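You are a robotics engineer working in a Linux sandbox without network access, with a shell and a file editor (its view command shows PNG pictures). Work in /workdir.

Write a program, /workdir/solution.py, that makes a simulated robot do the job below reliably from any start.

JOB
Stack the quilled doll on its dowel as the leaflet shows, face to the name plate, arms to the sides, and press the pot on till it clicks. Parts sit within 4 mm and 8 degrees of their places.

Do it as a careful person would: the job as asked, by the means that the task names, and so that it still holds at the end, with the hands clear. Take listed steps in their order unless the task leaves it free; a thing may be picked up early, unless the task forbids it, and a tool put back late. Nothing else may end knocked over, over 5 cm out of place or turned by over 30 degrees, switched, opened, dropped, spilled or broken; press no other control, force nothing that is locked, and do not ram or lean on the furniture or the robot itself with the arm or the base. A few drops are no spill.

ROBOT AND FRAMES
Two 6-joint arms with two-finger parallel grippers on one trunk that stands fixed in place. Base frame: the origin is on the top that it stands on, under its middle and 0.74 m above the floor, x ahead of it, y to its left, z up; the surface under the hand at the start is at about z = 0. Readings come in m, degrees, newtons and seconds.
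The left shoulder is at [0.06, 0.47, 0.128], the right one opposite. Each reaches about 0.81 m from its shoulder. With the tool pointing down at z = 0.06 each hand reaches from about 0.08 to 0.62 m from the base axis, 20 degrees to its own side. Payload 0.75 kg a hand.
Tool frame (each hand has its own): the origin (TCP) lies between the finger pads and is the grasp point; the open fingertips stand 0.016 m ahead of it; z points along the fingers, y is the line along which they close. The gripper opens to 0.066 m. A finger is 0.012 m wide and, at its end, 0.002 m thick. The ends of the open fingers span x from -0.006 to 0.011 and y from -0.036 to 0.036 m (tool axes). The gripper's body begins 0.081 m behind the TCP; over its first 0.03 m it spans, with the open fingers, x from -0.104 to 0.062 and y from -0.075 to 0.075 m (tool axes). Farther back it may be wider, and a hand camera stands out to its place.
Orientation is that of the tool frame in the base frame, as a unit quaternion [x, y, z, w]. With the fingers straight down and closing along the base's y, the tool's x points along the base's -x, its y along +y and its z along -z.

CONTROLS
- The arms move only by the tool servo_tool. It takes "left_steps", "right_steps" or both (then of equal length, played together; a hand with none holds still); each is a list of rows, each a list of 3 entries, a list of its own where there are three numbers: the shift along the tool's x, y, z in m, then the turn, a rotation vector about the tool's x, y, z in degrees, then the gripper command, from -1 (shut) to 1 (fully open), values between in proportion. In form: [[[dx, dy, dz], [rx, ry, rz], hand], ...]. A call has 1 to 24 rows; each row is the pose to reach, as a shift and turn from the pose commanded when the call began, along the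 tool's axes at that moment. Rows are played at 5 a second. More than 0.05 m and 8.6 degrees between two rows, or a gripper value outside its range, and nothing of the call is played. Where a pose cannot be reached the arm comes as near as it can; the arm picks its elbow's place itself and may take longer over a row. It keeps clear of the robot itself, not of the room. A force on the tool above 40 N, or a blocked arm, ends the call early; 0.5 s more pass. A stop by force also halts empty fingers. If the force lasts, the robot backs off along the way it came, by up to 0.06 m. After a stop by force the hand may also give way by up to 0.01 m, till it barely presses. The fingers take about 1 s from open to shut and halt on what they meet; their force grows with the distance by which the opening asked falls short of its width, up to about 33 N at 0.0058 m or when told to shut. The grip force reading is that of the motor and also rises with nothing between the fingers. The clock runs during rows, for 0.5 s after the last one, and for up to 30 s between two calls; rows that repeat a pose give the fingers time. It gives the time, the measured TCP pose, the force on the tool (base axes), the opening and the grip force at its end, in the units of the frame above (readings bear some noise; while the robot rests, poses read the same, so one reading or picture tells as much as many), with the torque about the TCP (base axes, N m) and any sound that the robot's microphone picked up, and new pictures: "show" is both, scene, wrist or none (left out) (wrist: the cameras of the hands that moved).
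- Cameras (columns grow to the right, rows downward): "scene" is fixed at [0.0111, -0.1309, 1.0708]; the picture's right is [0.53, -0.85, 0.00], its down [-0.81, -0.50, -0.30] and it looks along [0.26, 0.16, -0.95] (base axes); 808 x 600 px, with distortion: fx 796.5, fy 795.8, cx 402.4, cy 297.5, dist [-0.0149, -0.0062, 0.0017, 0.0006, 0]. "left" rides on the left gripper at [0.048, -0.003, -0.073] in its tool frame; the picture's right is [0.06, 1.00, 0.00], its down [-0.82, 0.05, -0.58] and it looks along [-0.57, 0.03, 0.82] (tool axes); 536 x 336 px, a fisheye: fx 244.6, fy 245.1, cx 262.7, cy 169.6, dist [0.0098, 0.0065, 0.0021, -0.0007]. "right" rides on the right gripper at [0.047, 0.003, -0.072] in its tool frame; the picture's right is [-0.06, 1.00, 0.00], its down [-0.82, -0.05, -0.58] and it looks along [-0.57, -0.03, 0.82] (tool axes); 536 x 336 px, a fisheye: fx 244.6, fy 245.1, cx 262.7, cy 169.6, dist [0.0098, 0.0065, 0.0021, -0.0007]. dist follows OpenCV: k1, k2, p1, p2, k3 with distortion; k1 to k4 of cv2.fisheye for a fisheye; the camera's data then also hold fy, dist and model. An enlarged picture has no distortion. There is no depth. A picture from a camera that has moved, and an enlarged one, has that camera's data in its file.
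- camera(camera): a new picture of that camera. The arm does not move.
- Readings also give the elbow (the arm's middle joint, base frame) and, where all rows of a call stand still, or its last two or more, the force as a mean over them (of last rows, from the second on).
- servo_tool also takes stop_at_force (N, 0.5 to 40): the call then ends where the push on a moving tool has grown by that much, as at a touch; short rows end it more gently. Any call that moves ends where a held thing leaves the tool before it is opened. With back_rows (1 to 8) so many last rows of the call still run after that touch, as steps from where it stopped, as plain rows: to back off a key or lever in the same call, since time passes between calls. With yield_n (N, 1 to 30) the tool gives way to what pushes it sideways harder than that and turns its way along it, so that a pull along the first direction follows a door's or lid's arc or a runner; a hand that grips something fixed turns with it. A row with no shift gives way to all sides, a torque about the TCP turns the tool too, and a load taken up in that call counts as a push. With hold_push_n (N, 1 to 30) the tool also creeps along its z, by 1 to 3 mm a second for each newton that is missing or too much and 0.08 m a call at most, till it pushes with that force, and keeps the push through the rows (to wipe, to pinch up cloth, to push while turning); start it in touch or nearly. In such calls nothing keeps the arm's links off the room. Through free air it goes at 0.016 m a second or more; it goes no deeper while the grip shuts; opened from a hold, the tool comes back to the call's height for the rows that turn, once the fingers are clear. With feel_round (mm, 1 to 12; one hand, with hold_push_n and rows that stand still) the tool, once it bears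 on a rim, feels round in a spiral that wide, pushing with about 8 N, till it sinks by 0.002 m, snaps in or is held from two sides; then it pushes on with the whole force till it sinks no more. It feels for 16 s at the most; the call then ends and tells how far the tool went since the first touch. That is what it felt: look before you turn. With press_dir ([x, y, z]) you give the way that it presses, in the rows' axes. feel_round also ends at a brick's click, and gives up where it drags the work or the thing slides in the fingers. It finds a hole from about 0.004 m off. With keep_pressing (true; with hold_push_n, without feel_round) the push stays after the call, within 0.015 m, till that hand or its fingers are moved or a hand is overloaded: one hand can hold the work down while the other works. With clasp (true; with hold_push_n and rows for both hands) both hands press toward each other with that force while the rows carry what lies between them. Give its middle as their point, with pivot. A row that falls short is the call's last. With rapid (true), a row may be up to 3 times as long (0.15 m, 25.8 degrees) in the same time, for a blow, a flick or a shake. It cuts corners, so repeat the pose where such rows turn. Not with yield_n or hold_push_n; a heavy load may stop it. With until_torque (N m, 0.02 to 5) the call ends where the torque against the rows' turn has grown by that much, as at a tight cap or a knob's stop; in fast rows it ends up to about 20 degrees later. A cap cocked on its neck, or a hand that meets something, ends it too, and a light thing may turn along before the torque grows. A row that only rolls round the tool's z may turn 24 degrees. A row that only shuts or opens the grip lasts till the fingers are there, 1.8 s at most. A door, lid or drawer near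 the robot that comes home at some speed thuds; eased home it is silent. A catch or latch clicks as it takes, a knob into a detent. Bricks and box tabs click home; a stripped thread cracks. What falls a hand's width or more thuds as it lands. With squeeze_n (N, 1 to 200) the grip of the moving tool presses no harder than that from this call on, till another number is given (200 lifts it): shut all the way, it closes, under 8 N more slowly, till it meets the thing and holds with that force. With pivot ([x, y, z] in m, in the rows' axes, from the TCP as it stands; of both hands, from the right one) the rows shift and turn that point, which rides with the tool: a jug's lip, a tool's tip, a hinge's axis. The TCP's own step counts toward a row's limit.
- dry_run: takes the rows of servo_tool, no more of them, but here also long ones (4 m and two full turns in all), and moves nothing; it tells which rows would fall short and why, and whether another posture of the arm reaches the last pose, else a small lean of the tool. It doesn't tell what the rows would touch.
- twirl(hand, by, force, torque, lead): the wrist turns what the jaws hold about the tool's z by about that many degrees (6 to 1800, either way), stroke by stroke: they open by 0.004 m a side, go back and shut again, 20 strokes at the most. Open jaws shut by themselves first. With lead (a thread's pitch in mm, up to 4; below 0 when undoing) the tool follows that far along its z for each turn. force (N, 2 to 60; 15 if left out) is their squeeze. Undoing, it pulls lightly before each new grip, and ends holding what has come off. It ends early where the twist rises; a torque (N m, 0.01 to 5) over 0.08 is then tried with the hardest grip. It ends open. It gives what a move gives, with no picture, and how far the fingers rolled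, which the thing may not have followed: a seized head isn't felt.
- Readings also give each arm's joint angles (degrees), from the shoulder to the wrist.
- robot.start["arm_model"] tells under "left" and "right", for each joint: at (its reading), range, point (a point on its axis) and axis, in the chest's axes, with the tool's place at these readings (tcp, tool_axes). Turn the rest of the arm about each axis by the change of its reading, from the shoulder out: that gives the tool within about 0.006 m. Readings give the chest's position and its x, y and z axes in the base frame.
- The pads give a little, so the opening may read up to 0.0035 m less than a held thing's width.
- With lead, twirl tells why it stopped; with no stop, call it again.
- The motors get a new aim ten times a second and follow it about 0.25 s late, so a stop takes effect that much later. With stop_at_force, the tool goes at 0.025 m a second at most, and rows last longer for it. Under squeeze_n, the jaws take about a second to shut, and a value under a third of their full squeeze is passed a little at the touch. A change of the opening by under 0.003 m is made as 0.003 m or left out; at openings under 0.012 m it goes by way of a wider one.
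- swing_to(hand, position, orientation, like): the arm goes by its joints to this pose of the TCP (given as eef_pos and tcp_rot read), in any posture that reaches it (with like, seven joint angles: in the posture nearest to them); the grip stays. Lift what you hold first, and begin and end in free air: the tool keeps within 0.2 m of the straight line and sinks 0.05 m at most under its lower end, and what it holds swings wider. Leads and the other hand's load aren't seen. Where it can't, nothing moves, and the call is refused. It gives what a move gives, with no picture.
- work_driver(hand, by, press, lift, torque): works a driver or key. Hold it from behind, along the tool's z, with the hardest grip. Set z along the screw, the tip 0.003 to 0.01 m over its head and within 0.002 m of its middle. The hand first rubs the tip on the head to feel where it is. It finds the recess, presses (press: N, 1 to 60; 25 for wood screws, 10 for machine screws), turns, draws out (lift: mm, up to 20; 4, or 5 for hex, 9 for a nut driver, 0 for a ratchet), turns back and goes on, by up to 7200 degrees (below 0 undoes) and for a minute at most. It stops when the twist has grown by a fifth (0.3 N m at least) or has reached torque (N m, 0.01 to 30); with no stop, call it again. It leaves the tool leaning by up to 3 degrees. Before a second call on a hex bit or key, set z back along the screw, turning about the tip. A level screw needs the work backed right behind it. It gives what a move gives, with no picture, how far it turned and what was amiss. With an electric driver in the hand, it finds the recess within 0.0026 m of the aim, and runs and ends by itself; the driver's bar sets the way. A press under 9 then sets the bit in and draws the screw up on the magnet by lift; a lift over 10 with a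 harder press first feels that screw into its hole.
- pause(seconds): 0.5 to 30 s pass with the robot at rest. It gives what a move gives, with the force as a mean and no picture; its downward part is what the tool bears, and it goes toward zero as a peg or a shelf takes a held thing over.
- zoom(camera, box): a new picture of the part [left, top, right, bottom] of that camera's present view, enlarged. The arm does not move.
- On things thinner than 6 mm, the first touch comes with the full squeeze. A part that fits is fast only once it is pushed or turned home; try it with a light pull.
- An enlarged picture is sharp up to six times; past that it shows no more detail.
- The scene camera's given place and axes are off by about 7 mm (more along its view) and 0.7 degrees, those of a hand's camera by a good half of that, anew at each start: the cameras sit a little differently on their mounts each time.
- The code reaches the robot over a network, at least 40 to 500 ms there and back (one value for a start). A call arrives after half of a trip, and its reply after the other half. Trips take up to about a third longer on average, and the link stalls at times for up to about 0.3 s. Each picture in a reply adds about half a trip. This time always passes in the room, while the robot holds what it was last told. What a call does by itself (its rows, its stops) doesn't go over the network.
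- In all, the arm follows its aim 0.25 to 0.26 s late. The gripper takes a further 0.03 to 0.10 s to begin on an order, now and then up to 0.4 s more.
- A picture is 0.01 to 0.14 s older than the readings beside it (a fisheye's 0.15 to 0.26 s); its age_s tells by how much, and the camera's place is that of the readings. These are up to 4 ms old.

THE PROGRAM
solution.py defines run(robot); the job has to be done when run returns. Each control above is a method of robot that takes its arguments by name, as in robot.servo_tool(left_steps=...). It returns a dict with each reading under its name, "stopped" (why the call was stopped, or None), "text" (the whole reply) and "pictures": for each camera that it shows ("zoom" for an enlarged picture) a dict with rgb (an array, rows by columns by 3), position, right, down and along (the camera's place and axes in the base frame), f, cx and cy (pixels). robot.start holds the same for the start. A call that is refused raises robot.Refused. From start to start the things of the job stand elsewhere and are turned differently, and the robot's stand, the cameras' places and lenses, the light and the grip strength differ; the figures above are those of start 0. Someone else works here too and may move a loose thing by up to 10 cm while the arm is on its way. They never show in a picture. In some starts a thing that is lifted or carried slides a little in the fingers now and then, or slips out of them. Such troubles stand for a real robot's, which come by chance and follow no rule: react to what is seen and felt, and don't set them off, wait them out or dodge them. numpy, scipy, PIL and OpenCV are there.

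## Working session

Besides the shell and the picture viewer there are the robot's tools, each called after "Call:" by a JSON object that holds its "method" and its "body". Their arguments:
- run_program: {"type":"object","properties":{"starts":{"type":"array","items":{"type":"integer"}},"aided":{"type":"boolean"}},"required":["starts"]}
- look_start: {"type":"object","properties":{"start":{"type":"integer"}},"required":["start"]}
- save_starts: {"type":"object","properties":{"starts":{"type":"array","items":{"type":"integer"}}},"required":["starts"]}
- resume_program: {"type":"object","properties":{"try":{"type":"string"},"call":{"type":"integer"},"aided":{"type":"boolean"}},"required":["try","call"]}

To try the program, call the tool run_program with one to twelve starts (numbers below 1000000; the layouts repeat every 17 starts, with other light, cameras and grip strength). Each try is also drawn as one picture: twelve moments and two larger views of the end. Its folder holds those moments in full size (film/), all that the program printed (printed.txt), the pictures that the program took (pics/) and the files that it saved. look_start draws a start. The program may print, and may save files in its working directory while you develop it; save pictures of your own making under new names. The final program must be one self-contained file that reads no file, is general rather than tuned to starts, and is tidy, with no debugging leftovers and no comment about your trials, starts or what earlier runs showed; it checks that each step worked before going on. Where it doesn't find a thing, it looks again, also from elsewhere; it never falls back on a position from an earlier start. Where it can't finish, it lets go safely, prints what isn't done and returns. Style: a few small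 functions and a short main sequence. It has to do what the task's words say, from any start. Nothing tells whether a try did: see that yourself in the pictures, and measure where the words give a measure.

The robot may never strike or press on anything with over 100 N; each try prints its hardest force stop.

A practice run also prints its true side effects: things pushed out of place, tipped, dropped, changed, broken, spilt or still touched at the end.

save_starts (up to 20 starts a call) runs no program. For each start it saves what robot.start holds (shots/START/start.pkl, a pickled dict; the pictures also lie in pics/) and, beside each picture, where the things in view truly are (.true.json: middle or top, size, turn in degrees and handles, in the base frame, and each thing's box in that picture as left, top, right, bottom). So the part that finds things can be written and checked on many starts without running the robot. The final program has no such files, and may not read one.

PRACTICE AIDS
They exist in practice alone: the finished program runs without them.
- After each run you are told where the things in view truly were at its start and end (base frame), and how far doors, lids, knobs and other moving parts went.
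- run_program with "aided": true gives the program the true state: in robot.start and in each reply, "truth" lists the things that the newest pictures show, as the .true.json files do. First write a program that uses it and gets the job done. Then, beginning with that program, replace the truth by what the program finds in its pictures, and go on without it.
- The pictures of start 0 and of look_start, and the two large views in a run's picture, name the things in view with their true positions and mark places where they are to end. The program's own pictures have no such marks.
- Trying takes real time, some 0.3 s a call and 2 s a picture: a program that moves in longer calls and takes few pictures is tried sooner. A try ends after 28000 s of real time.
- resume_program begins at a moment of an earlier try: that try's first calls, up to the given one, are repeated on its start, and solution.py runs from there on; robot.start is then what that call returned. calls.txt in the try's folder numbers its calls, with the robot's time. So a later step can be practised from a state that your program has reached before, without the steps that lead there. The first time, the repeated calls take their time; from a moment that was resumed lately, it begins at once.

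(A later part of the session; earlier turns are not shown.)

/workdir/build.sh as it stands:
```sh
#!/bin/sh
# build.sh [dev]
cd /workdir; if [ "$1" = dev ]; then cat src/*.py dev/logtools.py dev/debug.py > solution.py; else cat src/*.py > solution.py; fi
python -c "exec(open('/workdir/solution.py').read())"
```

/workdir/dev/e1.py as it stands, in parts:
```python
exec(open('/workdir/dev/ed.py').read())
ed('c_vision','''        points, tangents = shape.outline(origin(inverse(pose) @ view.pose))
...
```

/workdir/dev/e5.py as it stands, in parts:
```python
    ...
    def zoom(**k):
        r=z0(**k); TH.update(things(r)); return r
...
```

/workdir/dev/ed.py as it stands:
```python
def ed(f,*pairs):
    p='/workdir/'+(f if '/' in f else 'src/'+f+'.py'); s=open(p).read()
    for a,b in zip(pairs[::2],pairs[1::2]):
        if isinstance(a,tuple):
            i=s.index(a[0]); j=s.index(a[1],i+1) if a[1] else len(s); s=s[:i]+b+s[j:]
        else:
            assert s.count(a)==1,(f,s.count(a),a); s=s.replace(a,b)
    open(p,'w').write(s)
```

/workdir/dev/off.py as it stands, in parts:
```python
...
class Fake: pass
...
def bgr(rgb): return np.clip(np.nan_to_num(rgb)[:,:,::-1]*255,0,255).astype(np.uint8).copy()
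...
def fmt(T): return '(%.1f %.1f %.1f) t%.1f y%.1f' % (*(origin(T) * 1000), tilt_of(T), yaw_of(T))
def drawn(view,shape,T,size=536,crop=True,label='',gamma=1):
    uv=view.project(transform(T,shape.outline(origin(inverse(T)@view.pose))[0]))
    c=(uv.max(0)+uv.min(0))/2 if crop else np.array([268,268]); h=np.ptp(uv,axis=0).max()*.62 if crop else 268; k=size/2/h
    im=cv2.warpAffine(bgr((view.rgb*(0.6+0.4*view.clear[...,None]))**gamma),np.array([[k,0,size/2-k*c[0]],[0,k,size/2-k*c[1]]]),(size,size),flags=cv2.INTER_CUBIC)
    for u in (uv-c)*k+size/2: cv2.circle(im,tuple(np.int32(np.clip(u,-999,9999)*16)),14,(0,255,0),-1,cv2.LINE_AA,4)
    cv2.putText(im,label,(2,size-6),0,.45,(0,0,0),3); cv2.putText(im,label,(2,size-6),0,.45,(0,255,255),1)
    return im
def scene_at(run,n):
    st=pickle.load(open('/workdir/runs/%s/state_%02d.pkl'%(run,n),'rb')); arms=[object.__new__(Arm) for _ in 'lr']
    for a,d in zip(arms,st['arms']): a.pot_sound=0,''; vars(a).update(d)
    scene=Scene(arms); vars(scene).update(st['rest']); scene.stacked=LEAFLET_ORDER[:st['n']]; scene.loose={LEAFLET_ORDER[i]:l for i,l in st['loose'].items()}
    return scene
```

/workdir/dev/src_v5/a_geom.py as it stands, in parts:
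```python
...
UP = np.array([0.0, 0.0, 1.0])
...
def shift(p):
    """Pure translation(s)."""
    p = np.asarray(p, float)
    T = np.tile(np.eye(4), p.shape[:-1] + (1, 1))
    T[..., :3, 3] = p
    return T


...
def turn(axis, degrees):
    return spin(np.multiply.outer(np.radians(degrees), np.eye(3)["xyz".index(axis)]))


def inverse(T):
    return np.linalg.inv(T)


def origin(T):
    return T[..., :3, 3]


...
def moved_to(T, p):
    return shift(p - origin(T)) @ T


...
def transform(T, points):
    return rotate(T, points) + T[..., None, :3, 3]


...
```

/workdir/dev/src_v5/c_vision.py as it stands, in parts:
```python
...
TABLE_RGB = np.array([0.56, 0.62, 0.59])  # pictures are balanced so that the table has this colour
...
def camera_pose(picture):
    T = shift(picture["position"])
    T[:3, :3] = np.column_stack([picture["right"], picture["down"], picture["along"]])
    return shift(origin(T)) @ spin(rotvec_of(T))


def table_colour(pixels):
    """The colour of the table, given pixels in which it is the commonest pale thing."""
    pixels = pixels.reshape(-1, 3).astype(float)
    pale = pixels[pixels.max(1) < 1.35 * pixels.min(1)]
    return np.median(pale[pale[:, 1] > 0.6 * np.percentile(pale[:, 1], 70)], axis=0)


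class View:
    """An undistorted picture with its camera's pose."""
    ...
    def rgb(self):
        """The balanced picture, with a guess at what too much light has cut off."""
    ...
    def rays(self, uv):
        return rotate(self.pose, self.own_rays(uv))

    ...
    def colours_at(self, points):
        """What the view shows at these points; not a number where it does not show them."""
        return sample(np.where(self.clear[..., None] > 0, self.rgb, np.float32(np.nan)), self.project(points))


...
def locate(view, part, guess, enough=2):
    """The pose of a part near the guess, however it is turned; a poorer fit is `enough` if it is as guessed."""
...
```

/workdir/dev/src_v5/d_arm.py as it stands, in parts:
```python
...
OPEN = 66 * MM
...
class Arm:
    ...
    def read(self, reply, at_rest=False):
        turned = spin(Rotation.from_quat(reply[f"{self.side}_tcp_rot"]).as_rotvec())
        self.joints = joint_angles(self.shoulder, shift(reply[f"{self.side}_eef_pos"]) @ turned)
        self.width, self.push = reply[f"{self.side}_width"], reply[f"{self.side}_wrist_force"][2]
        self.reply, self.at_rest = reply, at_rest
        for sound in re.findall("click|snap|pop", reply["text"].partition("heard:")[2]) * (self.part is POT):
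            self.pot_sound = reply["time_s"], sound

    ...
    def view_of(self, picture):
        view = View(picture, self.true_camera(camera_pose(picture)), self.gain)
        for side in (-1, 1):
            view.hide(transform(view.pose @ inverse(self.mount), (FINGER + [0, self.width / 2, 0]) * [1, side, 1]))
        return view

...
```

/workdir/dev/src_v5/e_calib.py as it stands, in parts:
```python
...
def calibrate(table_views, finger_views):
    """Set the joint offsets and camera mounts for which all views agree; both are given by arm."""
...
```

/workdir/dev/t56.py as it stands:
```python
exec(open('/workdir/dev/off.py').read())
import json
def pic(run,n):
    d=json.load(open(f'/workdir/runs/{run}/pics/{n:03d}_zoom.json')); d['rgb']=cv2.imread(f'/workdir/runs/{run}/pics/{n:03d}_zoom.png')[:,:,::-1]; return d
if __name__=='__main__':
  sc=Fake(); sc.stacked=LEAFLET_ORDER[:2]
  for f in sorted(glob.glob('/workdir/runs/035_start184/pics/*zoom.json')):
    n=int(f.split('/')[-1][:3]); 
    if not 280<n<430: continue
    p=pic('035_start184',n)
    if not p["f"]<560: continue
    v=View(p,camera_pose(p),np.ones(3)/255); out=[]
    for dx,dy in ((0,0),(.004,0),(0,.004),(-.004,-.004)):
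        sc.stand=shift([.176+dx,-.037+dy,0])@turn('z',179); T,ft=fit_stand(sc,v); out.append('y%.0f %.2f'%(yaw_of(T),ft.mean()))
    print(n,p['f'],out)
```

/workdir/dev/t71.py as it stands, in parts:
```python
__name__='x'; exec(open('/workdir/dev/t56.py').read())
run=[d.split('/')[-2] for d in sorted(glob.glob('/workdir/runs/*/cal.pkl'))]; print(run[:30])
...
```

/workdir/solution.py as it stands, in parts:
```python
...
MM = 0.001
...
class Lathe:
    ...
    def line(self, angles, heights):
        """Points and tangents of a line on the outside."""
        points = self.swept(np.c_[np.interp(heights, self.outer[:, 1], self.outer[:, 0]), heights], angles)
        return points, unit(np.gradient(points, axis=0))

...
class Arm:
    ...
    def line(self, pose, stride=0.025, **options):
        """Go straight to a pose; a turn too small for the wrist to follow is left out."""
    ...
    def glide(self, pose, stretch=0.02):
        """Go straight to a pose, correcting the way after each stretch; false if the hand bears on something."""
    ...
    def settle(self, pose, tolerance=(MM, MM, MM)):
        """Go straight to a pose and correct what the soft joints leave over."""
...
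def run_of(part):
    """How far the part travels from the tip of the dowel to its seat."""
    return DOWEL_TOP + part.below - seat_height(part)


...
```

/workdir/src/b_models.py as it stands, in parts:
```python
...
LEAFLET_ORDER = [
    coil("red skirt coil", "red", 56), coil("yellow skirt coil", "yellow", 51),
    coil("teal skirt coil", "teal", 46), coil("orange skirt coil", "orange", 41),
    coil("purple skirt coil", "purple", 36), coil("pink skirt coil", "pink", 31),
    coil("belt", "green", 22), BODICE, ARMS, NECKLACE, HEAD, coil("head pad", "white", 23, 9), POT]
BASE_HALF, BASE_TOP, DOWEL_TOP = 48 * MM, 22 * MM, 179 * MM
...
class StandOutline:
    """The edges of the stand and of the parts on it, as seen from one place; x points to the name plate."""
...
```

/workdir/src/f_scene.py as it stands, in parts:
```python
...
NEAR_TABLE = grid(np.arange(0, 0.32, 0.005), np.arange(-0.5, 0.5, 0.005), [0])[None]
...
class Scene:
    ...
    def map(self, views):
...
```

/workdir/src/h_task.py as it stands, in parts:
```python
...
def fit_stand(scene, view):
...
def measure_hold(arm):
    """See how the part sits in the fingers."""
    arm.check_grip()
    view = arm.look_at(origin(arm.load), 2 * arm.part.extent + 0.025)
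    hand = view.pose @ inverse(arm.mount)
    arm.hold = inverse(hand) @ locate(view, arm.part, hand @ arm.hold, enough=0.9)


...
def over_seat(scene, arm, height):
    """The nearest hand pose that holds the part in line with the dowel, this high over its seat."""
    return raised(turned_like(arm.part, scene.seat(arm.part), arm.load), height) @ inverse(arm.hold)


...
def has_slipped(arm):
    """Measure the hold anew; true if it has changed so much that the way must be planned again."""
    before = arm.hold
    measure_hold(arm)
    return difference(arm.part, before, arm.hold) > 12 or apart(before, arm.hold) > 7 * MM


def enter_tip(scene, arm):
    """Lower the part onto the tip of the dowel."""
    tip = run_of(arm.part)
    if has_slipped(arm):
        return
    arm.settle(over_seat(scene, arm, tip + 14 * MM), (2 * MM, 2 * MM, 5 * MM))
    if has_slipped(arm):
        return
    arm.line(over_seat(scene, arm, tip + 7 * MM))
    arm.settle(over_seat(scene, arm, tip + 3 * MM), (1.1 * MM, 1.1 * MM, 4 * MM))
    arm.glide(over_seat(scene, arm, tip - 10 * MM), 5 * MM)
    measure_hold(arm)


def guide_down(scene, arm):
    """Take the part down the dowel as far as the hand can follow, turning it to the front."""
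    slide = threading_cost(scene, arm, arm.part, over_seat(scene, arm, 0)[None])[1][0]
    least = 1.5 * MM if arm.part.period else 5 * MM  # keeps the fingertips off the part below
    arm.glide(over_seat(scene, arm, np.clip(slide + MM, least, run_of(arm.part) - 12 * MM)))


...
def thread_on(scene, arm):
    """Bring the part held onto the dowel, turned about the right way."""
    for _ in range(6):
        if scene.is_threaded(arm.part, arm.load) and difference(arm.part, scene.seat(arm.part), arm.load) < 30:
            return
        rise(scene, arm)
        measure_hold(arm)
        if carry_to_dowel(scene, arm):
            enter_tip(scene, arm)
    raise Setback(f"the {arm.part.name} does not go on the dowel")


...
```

View /workdir/v/a.png

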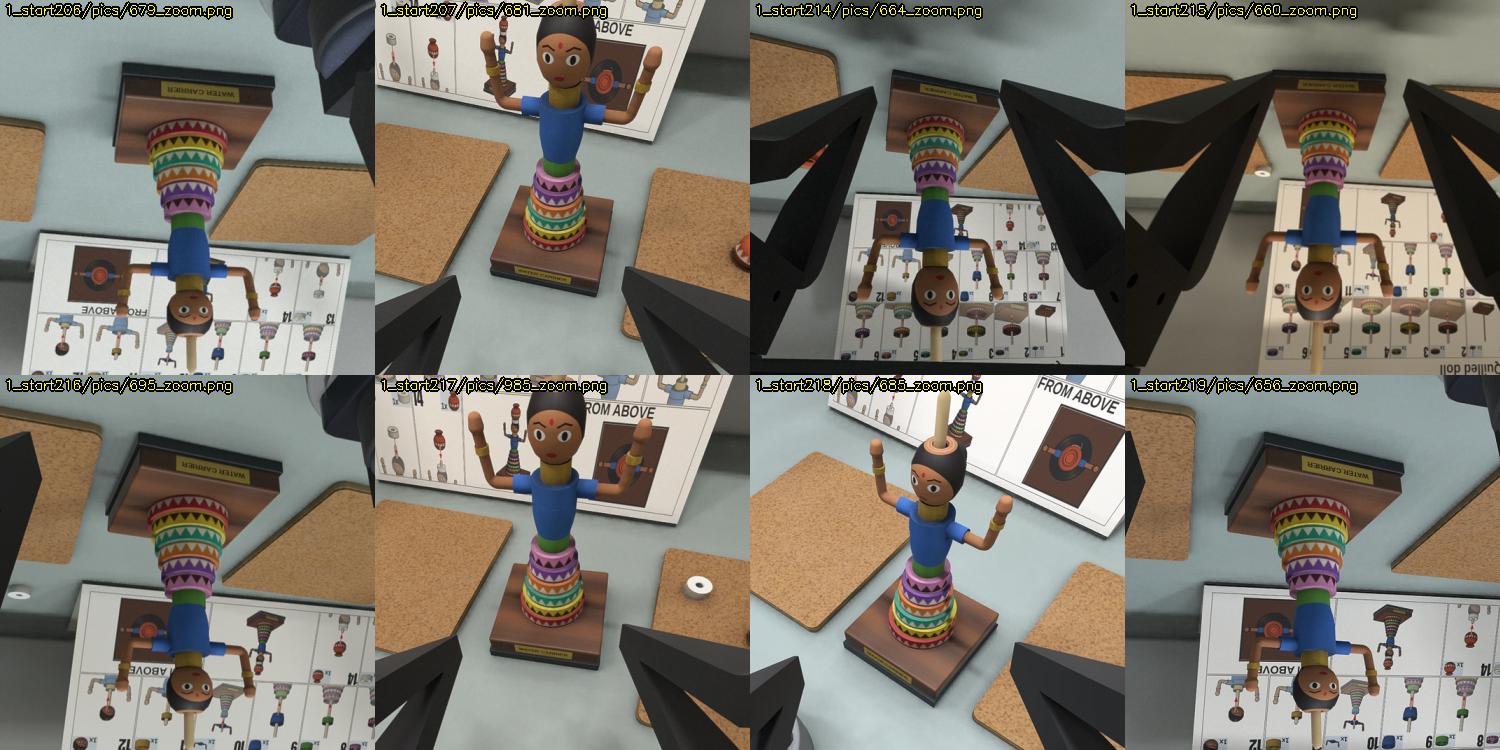

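View /workdir/v/b.png

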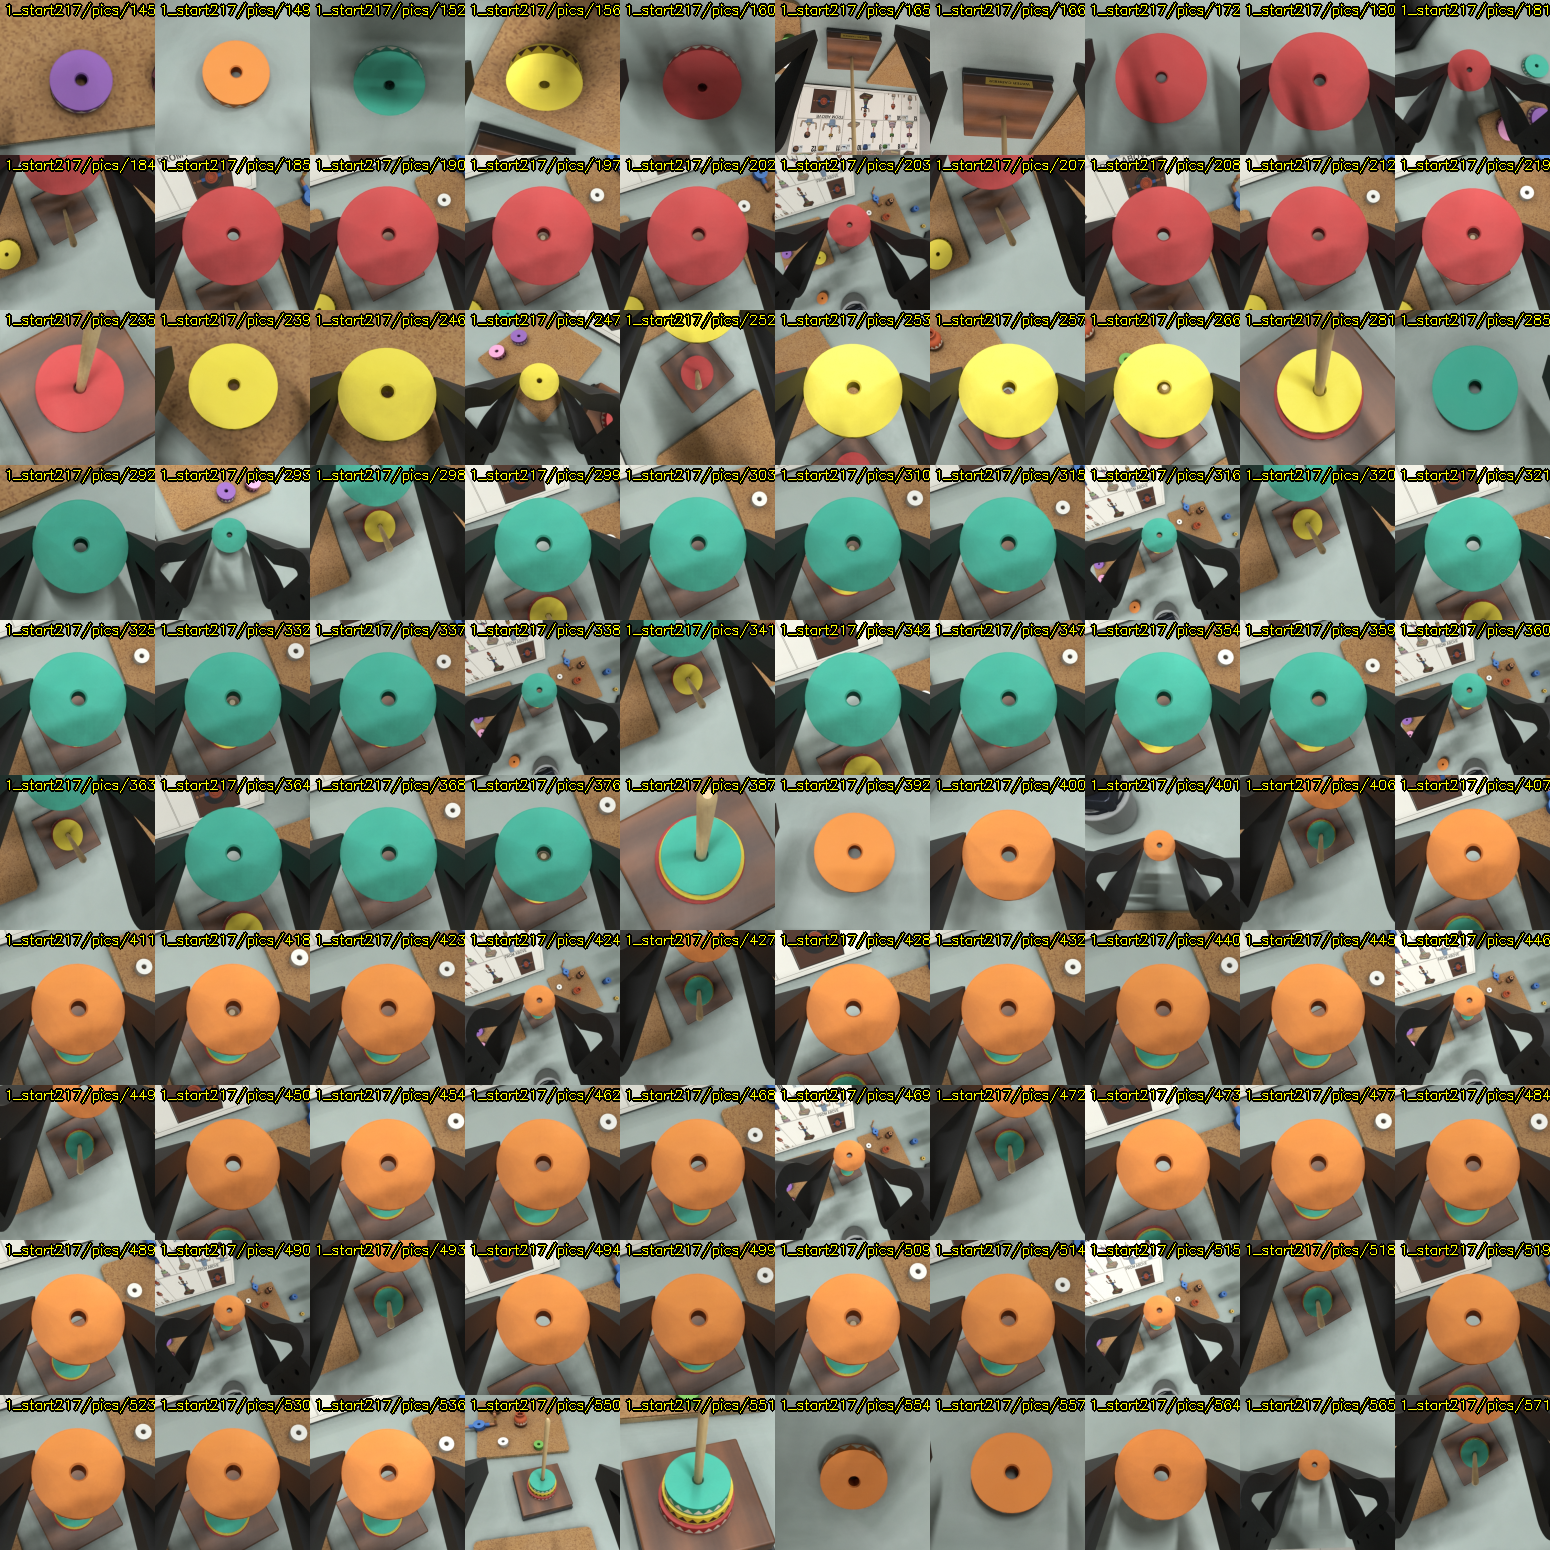

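```bash
cd /workdir && cat > dev/t76.py <<'E'
__name__='x'; exec(open('/workdir/dev/t56.py').read())
run='041_start217'; sc=Fake(); ims=[]
Z=sorted(int(f.split('/')[-1].split('_')[0]) for f in glob.glob(f'/workdir/runs/{run}/pics/*zoom.png'))
for n,k in((184,0),(207,0),(252,1),(298,2),(320,2),(341,2),(363,2),(406,3),(427,3),(449,3),(472,3),(493,3),(518,3),(571,3)):
    p=pic(run,n); v=View(p,camera_pose(p),np.ones(3)/255); sc.stacked=LEAFLET_ORDER[:k]
    sc.stand=shift([.266,-.068,0])@turn('z',188); T,ft=fit_stand(sc,v); sc.stand=moved_to(sc.stand,origin(T)); T,ft=fit_stand(sc,v)
    q=pic(run,Z[Z.index(n)+3]); r=pic(run,Z[Z.index(n)+2])
    print(n,p['position'],fmt(T),'%.2f'%ft.mean(),'tip',(transform(T,DOWEL_TOP*UP)[0]*1000).round(1),'over',r['position'],'in',q['position'],np.round(q['along'],3))
    ims.append(drawn(v,StandOutline(sc.stacked,origin(inverse(T)@v.pose)),T,380,label=str(n)))
ims=ims[6:]
cv2.imwrite('/workdir/v/a.png',np.vstack([np.hstack(ims[:4]),np.hstack(ims[4:8])]))
E
python dev/t76.py
```

```text
184 [0.3178, -0.0645, 0.2892] (261.3 -67.4 1.0) t0.9 y-172.5 0.50 tip [262.  -64.7 179.9] over [0.2505, -0.0527, 0.2901] in [0.2492, -0.0485, 0.2684] [ 0.031 -0.109 -0.994]
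207 [0.3241, -0.0556, 0.2953] (262.0 -67.8 1.1) t1.0 y-172.3 0.59 tip [261.7 -64.7 180. ] over [0.2504, -0.0544, 0.2885] in [0.2501, -0.0495, 0.2667] [ 0.026 -0.102 -0.994]
252 [0.262, -0.0829, 0.3287] (255.6 -76.0 7.6) t1.6 y-171.0 0.70 tip [259.9 -78.3 186.5] over [0.2909, -0.037, 0.3022] in [0.2924, -0.0382, 0.2759] [-0.192 -0.238 -0.952]
298 [0.3103, -0.0602, 0.3058] (251.2 -70.7 1.6) t0.9 y-172.3 0.54 tip [252.4 -68.  180.5] over [0.2532, -0.0535, 0.2902] in [0.2508, -0.0512, 0.2696] [ 0.027 -0.107 -0.994]
320 [0.3176, -0.054, 0.2958] (251.7 -70.6 1.9) t1.0 y-171.6 0.47 tip [253.2 -68.  180.9] over [0.2535, -0.0549, 0.2913] in [0.2517, -0.0512, 0.2692] [ 0.018 -0.101 -0.995]
341 [0.3166, -0.0544, 0.2962] (251.9 -70.5 1.8) t0.8 y-171.7 0.46 tip [253.2 -68.2 180.8] over [0.2512, -0.0537, 0.2928] in [0.2526, -0.0508, 0.2725] [ 0.034 -0.111 -0.993]
363 [0.3164, -0.0522, 0.302] (251.4 -70.4 2.6) t0.9 y-171.3 0.48 tip [252.9 -68.1 181.5] over [0.2532, -0.0554, 0.2913] in [0.2513, -0.0506, 0.2676] [ 0.018 -0.101 -0.995]
406 [0.3067, -0.0777, 0.2925] (252.3 -69.3 -5.1) t0.6 y-169.5 0.43 tip [254.2 -69.7 173.9] over [0.2522, -0.0539, 0.2905] in [0.2512, -0.0517, 0.2685] [ 0.033 -0.101 -0.994]
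427 [0.3091, -0.0762, 0.2924] (252.8 -69.6 -3.8) t0.3 y-173.1 0.46 tip [253.6 -69.6 175.2] over [0.2512, -0.0528, 0.2887] in [0.2519, -0.0519, 0.2716] [ 0.05  -0.109 -0.993]
449 [0.3079, -0.0758, 0.2927] (252.0 -70.6 -4.5) t2.0 y-170.8 0.52 tip [255.6 -65.6 174.4] over [0.2527, -0.0545, 0.2884] in [0.2525, -0.052, 0.2716] [ 0.053 -0.116 -0.992]
472 [0.3067, -0.0728, 0.2973] (251.8 -70.5 -3.9) t1.7 y-171.1 0.53 tip [254.7 -65.9 175. ] over [0.2519, -0.0533, 0.2874] in [0.2529, -0.0513, 0.2715] [ 0.052 -0.115 -0.992]
493 [0.3067, -0.0722, 0.3015] (251.7 -70.4 -4.2) t1.5 y-170.5 0.47 tip [254.3 -66.5 174.7] over [0.2495, -0.0539, 0.291] in [0.2505, -0.0494, 0.2688] [ 0.047 -0.118 -0.992]
518 [0.3078, -0.0703, 0.2994] (252.1 -70.8 -3.6) t1.5 y-171.2 0.50 tip [254.5 -66.6 175.3] over [0.2499, -0.053, 0.288] in [0.2514, -0.0509, 0.271] [ 0.065 -0.119 -0.991]
571 [0.3127, -0.0787, 0.2909] (255.7 -70.6 -0.9) t1.5 y-172.6 0.44 tip [257.4 -66.4 178. ] over [0.2558, -0.0571, 0.2945] in [0.2549, -0.0537, 0.2731] [-0.017 -0.095 -0.995]
```

View /workdir/v/a.png

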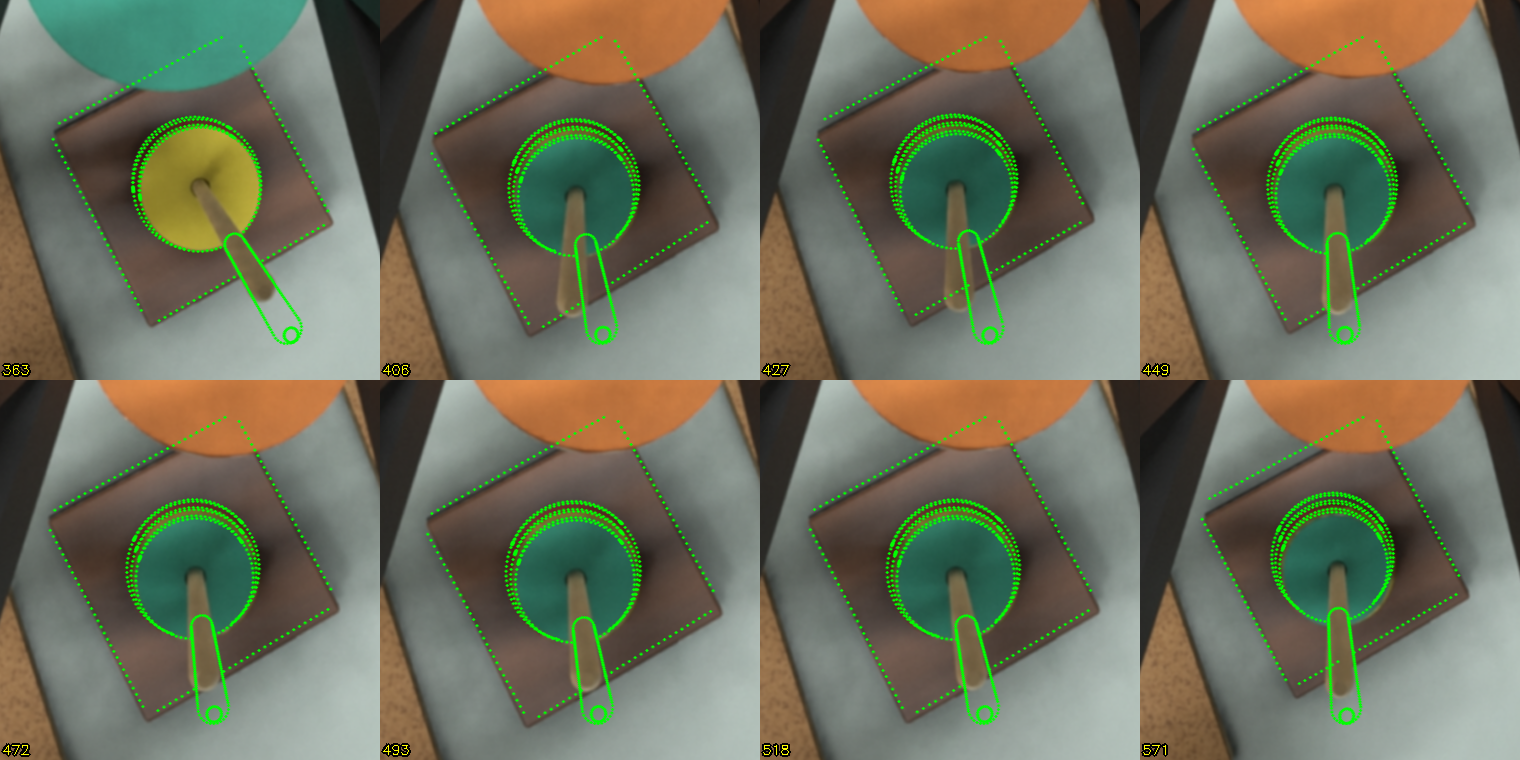

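```bash
cd /workdir && cat dev/t64.py
```

```text
__name__='x'; exec(open('/workdir/dev/t56.py').read())
for run in ('036_start184','036_start181','032_start147','030_start1704'):
  ref=None
  for LEVEL in (0,232,80):
    sc=scene_at(run,0); true={p:origin(l[0]) for p,l in sc.loose.items() if l}
    ns=sorted(int(f.split('/')[-1].split('_')[0]) for f in glob.glob(f'/workdir/runs/{run}/pics/*zoom.json'))[:50]
    wide,cork,fingers=({a:[] for a in sc.arms} for _ in range(3)); count=0; since=0; rng=np.random.default_rng(len(run)+LEVEL+ns[9])
    K={a:LEVEL*a.gain[1]/.62*(1+rng.uniform(-.03,.03,3)) if LEVEL else np.ones(3) for a in sc.arms}
    for n in ns:
        p=pic(run,n)
        if p['f']<250 and not (since==1 and count): count+=1; since=0
        else: since+=1
        if count>16 or count==16 and since>2: break
        a=sc.arms[count>8]; p['rgb']=np.uint8(np.clip(p['rgb']*K[a],0,255)); [wide,fingers,cork][since][a].append(p)
    for a in sc.arms:
        a.offsets,a.tool,a.mount=np.zeros(6),np.eye(4),a.stated_mount; a.gain=a.gain/K[a]
        a.gain*=TABLE_RGB/table_colour(np.array([a.view_of(p).colours_at(NEAR_TABLE) for p in wide[a]]))
    try:
        calibrate({a:list(map(a.view_of,wide[a]+cork[a])) for a in sc.arms},{a:list(map(a.view_of,fingers[a])) for a in sc.arms}); sc.map([a.view_of(p) for a in sc.arms for p in wide[a]])
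    except Setback as e: print(run,LEVEL,e); continue
    q=np.array([[-50,20,90,0,70,0],[50,20,90,0,70,0.]]); P=np.array([origin(a.pose_at(j)) for a,j in zip(sc.arms,q)]); ref=P if ref is None else ref
    print(run,LEVEL,'cal',(np.linalg.norm(P-ref,axis=1)*1000).round(1),'leaflet',fmt(sc.leaflet)[:13],'stand',fmt(sc.stand)[:13],'boards',[fmt(b)[:13] for b in sc.boards],'missing',[p.colour for p in true if not any(np.linalg.norm((origin(T)-true[p])[:2])<.025 for T in sc.loose[p])],flush=True)
```

```bash
cd /workdir && cat > dev/t77.py <<'E'
__name__='x'; exec(open('/workdir/dev/t56.py').read())
run='041_start217'; sc=scene_at('036_start184',0); ims=[]
Z=sorted(int(f.split('/')[-1].split('_')[0]) for f in glob.glob(f'/workdir/runs/{run}/pics/*zoom.png'))
wide,cork,fingers=({a:[] for a in sc.arms} for _ in range(3)); count=0; since=0
for n in Z[:50]:
    p=pic(run,n)
    if p['f']<255 and not (since==1 and count) or not count: count+=1; since=0
    else: since+=1
    if count>16 or count==16 and since>2: break
    [wide,fingers,cork][since][sc.arms[count>8]].append(p)
for a in sc.arms:
    a.offsets,a.tool,a.mount,a.width=np.zeros(6),np.eye(4),a.stated_mount,OPEN
    a.gain*=TABLE_RGB/table_colour(np.array([a.view_of(p).colours_at(NEAR_TABLE) for p in wide[a]]))
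calibrate({a:list(map(a.view_of,wide[a]+cork[a])) for a in sc.arms},{a:list(map(a.view_of,fingers[a])) for a in sc.arms})
a=sc.arms[0]; print(a.offsets.round(1),(origin(inverse(a.stated_mount)@a.mount)*1000).round(1))
for n,k in((184,0),(207,0),(252,1),(298,2),(320,2),(341,2),(363,2),(406,3),(427,3),(449,3),(472,3),(493,3),(518,3),(571,3)):
    part=LEAFLET_ORDER[k]; a.width=2*part.radius; v=a.view_of(pic(run,n)); sc.stacked=LEAFLET_ORDER[:k]
    sc.stand=shift([.266,-.068,0])@turn('z',188); T,ft=fit_stand(sc,v); sc.stand=moved_to(sc.stand,origin(T)); T,ft=fit_stand(sc,v)
    q=a.view_of(pic(run,Z[Z.index(n)+3])); P=locate(q,part,shift(q.eye+0.1*q.rays(np.array([268.,268]))))
    print(n,fmt(T),'%.2f'%ft.mean(),'tip',(transform(T,DOWEL_TOP*UP)[0]*1000).round(1),'part',fmt(P)[:-6],'dist %.1f'%(1000*np.linalg.norm(origin(P)-q.eye)))
    ims.append(drawn(v,StandOutline(sc.stacked,origin(inverse(T)@v.pose)),T,380,label=str(n)))
    if n in(406,427,493,571): ims.append(cv2.resize(bgr(q.rgb[188:348,188:348]),(380,380)))
    else: ims.pop()
cv2.imwrite('/workdir/v/a.png',np.vstack([np.hstack(ims[:4]),np.hstack(ims[4:8])]))
E
timeout 300 python dev/t77.py
```

```text
[-1.2 -0.4  0.2  4.6  0.7 -0.1] [0.6 3.1 2.4]
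184 (263.9 -62.8 3.5) t0.3 y-172.4 0.78 tip [263.2 -62.  182.5] part (263.4 -62.7 182.2) t1.0 dist 97.3
207 (264.2 -63.1 3.7) t0.4 y-172.3 0.74 tip [263.6 -62.  182.7] part (263.6 -63.2 180.4) t5.7 dist 97.0
252 (263.8 -64.6 3.6) t0.5 y-172.3 0.87 tip [262.3 -64.3 182.6] part (262.8 -64.4 175.2) t0. dist 96.9
298 (265.2 -64.6 3.9) t0.4 y-172.4 0.75 tip [264.4 -63.6 182.8] part (264.4 -64.9 183.2) t1.2 dist 97.4
320 (265.0 -64.8 4.0) t0.4 y-172.5 0.79 tip [264.5 -63.6 183. ] part (264.6 -64.2 182.5) t0. dist 97.3
341 (265.3 -64.6 4.1) t0.4 y-172.5 0.79 tip [264.6 -63.5 183.1] part (266.9 -64.9 186.0) t1.6 dist 97.7
363 (265.0 -64.6 4.1) t0.4 y-172.5 0.78 tip [264.3 -63.4 183.1] part (264.1 -63.7 180.6) t0. dist 97.7
406 (265.6 -64.7 3.4) t0.2 y-172.5 0.71 tip [265.3 -64.3 182.4] part (264.7 -65.0 182.3) t0.3 dist 97.0
427 (265.7 -65.0 3.9) t0.4 y-172.5 0.75 tip [264.8 -64.3 182.8] part (267.0 -65.8 186.0) t1.4 dist 97.1
449 (265.6 -65.1 3.4) t0.2 y-172.5 0.73 tip [265.5 -64.6 182.4] part (267.8 -66.7 186.2) t1.6 dist 97.0
472 (265.6 -65.0 3.7) t0.4 y-172.5 0.73 tip [264.6 -64.3 182.7] part (268.1 -65.8 186.0) t1.1 dist 97.0
493 (265.8 -65.0 4.1) t0.4 y-172.5 0.76 tip [264.9 -64.3 183.1] part (265.2 -64.6 183.1) t1.1 dist 97.1
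518 (265.8 -65.2 3.5) t0.2 y-172.5 0.73 tip [265.5 -64.5 182.5] part (267.7 -66.0 186.0) t1.6 dist 97.1
571 (265.7 -65.5 4.0) t0.3 y-172.5 0.75 tip [265.2 -64.8 183. ] part (265.4 -66.4 184.6) t1.0 dist 98.2
```

View /workdir/v/a.png

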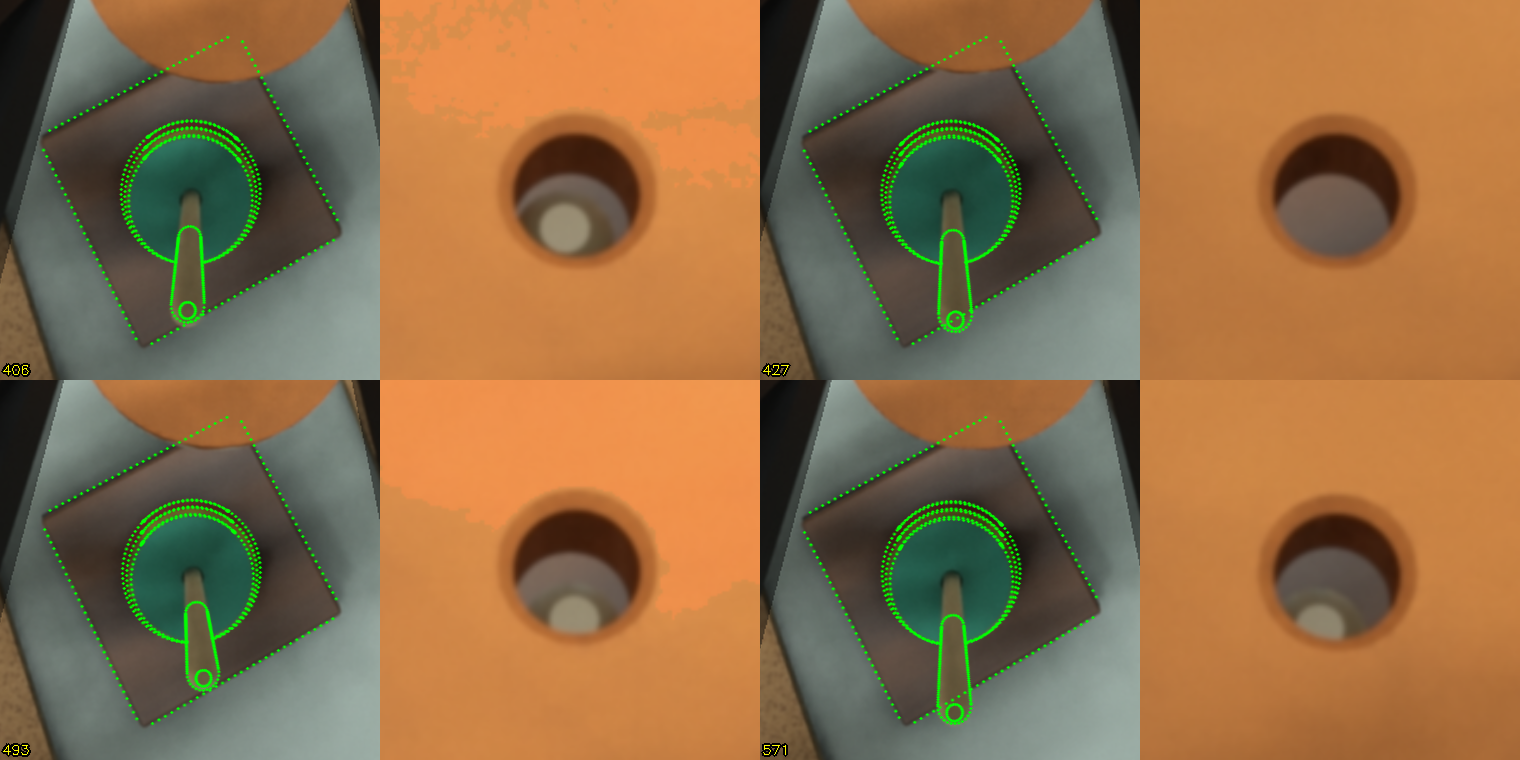

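```bash
cd /workdir && cp -r src dev/src_v6 && python - <<'E'
exec(open('/workdir/dev/ed.py').read())
s=open('src/h_task.py').read(); old=s[s.index('def enter_tip'):s.index('def guide_down')]
ed('h_task',old,'''def enter_tip(scene, arm, lead):
    """Lower the part onto the dowel's tip, aiming off by a lead; gives the lead that counters the drift seen."""
    tip = run_of(arm.part)
    if has_slipped(arm):
        return lead
    arm.settle(over_seat(scene, arm, tip + 14 * MM), (2 * MM, 2 * MM, 5 * MM))
    if has_slipped(arm):
        return lead
    arm.line(shift(lead) @ over_seat(scene, arm, tip + 7 * MM))
    arm.settle(shift(lead) @ over_seat(scene, arm, tip + 3 * MM), (1.1 * MM, 1.1 * MM, 4 * MM))
    arm.glide(shift(lead) @ over_seat(scene, arm, tip - 10 * MM), 5 * MM)
    measure_hold(arm)
    drift = (origin(arm.load) - origin(scene.stand)) * [1, 1, 0]
    return np.clip(lead - drift / 2, -1.5 * MM, 1.5 * MM)


''','''turned about the right way."""
    for _ in range(6):''','''turned about the right way."""
    lead = np.zeros(3)
    for _ in range(6):''','''            enter_tip(scene, arm)
''','''            lead = enter_tip(scene, arm, lead)
''')
E
./build.sh; cp solution.py dev/final_v7.py; awk 'length>120' solution.py | wc -l; diff dev/final_v6.py solution.py; python -c "import solution; print('ok')"
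```

```text
0
1479,1480c1479,1480
< def enter_tip(scene, arm):
<     """Lower the part onto the tip of the dowel."""
---
> def enter_tip(scene, arm, lead):
>     """Lower the part onto the dowel's tip, aiming off by a lead; gives the lead that counters the drift seen."""
1483c1483
<         return
---
>         return lead
1486,1489c1486,1489
<         return
<     arm.line(over_seat(scene, arm, tip + 7 * MM))
<     arm.settle(over_seat(scene, arm, tip + 3 * MM), (1.1 * MM, 1.1 * MM, 4 * MM))
<     arm.glide(over_seat(scene, arm, tip - 10 * MM), 5 * MM)
---
>         return lead
>     arm.line(shift(lead) @ over_seat(scene, arm, tip + 7 * MM))
>     arm.settle(shift(lead) @ over_seat(scene, arm, tip + 3 * MM), (1.1 * MM, 1.1 * MM, 4 * MM))
>     arm.glide(shift(lead) @ over_seat(scene, arm, tip - 10 * MM), 5 * MM)
1490a1491,1492
>     drift = (origin(arm.load) - origin(scene.stand)) * [1, 1, 0]
>     return np.clip(lead - drift / 2, -1.5 * MM, 1.5 * MM)
1510a1513
>     lead = np.zeros(3)
1517c1520
<             enter_tip(scene, arm)
---
>             lead = enter_tip(scene, arm, lead)
ok
```

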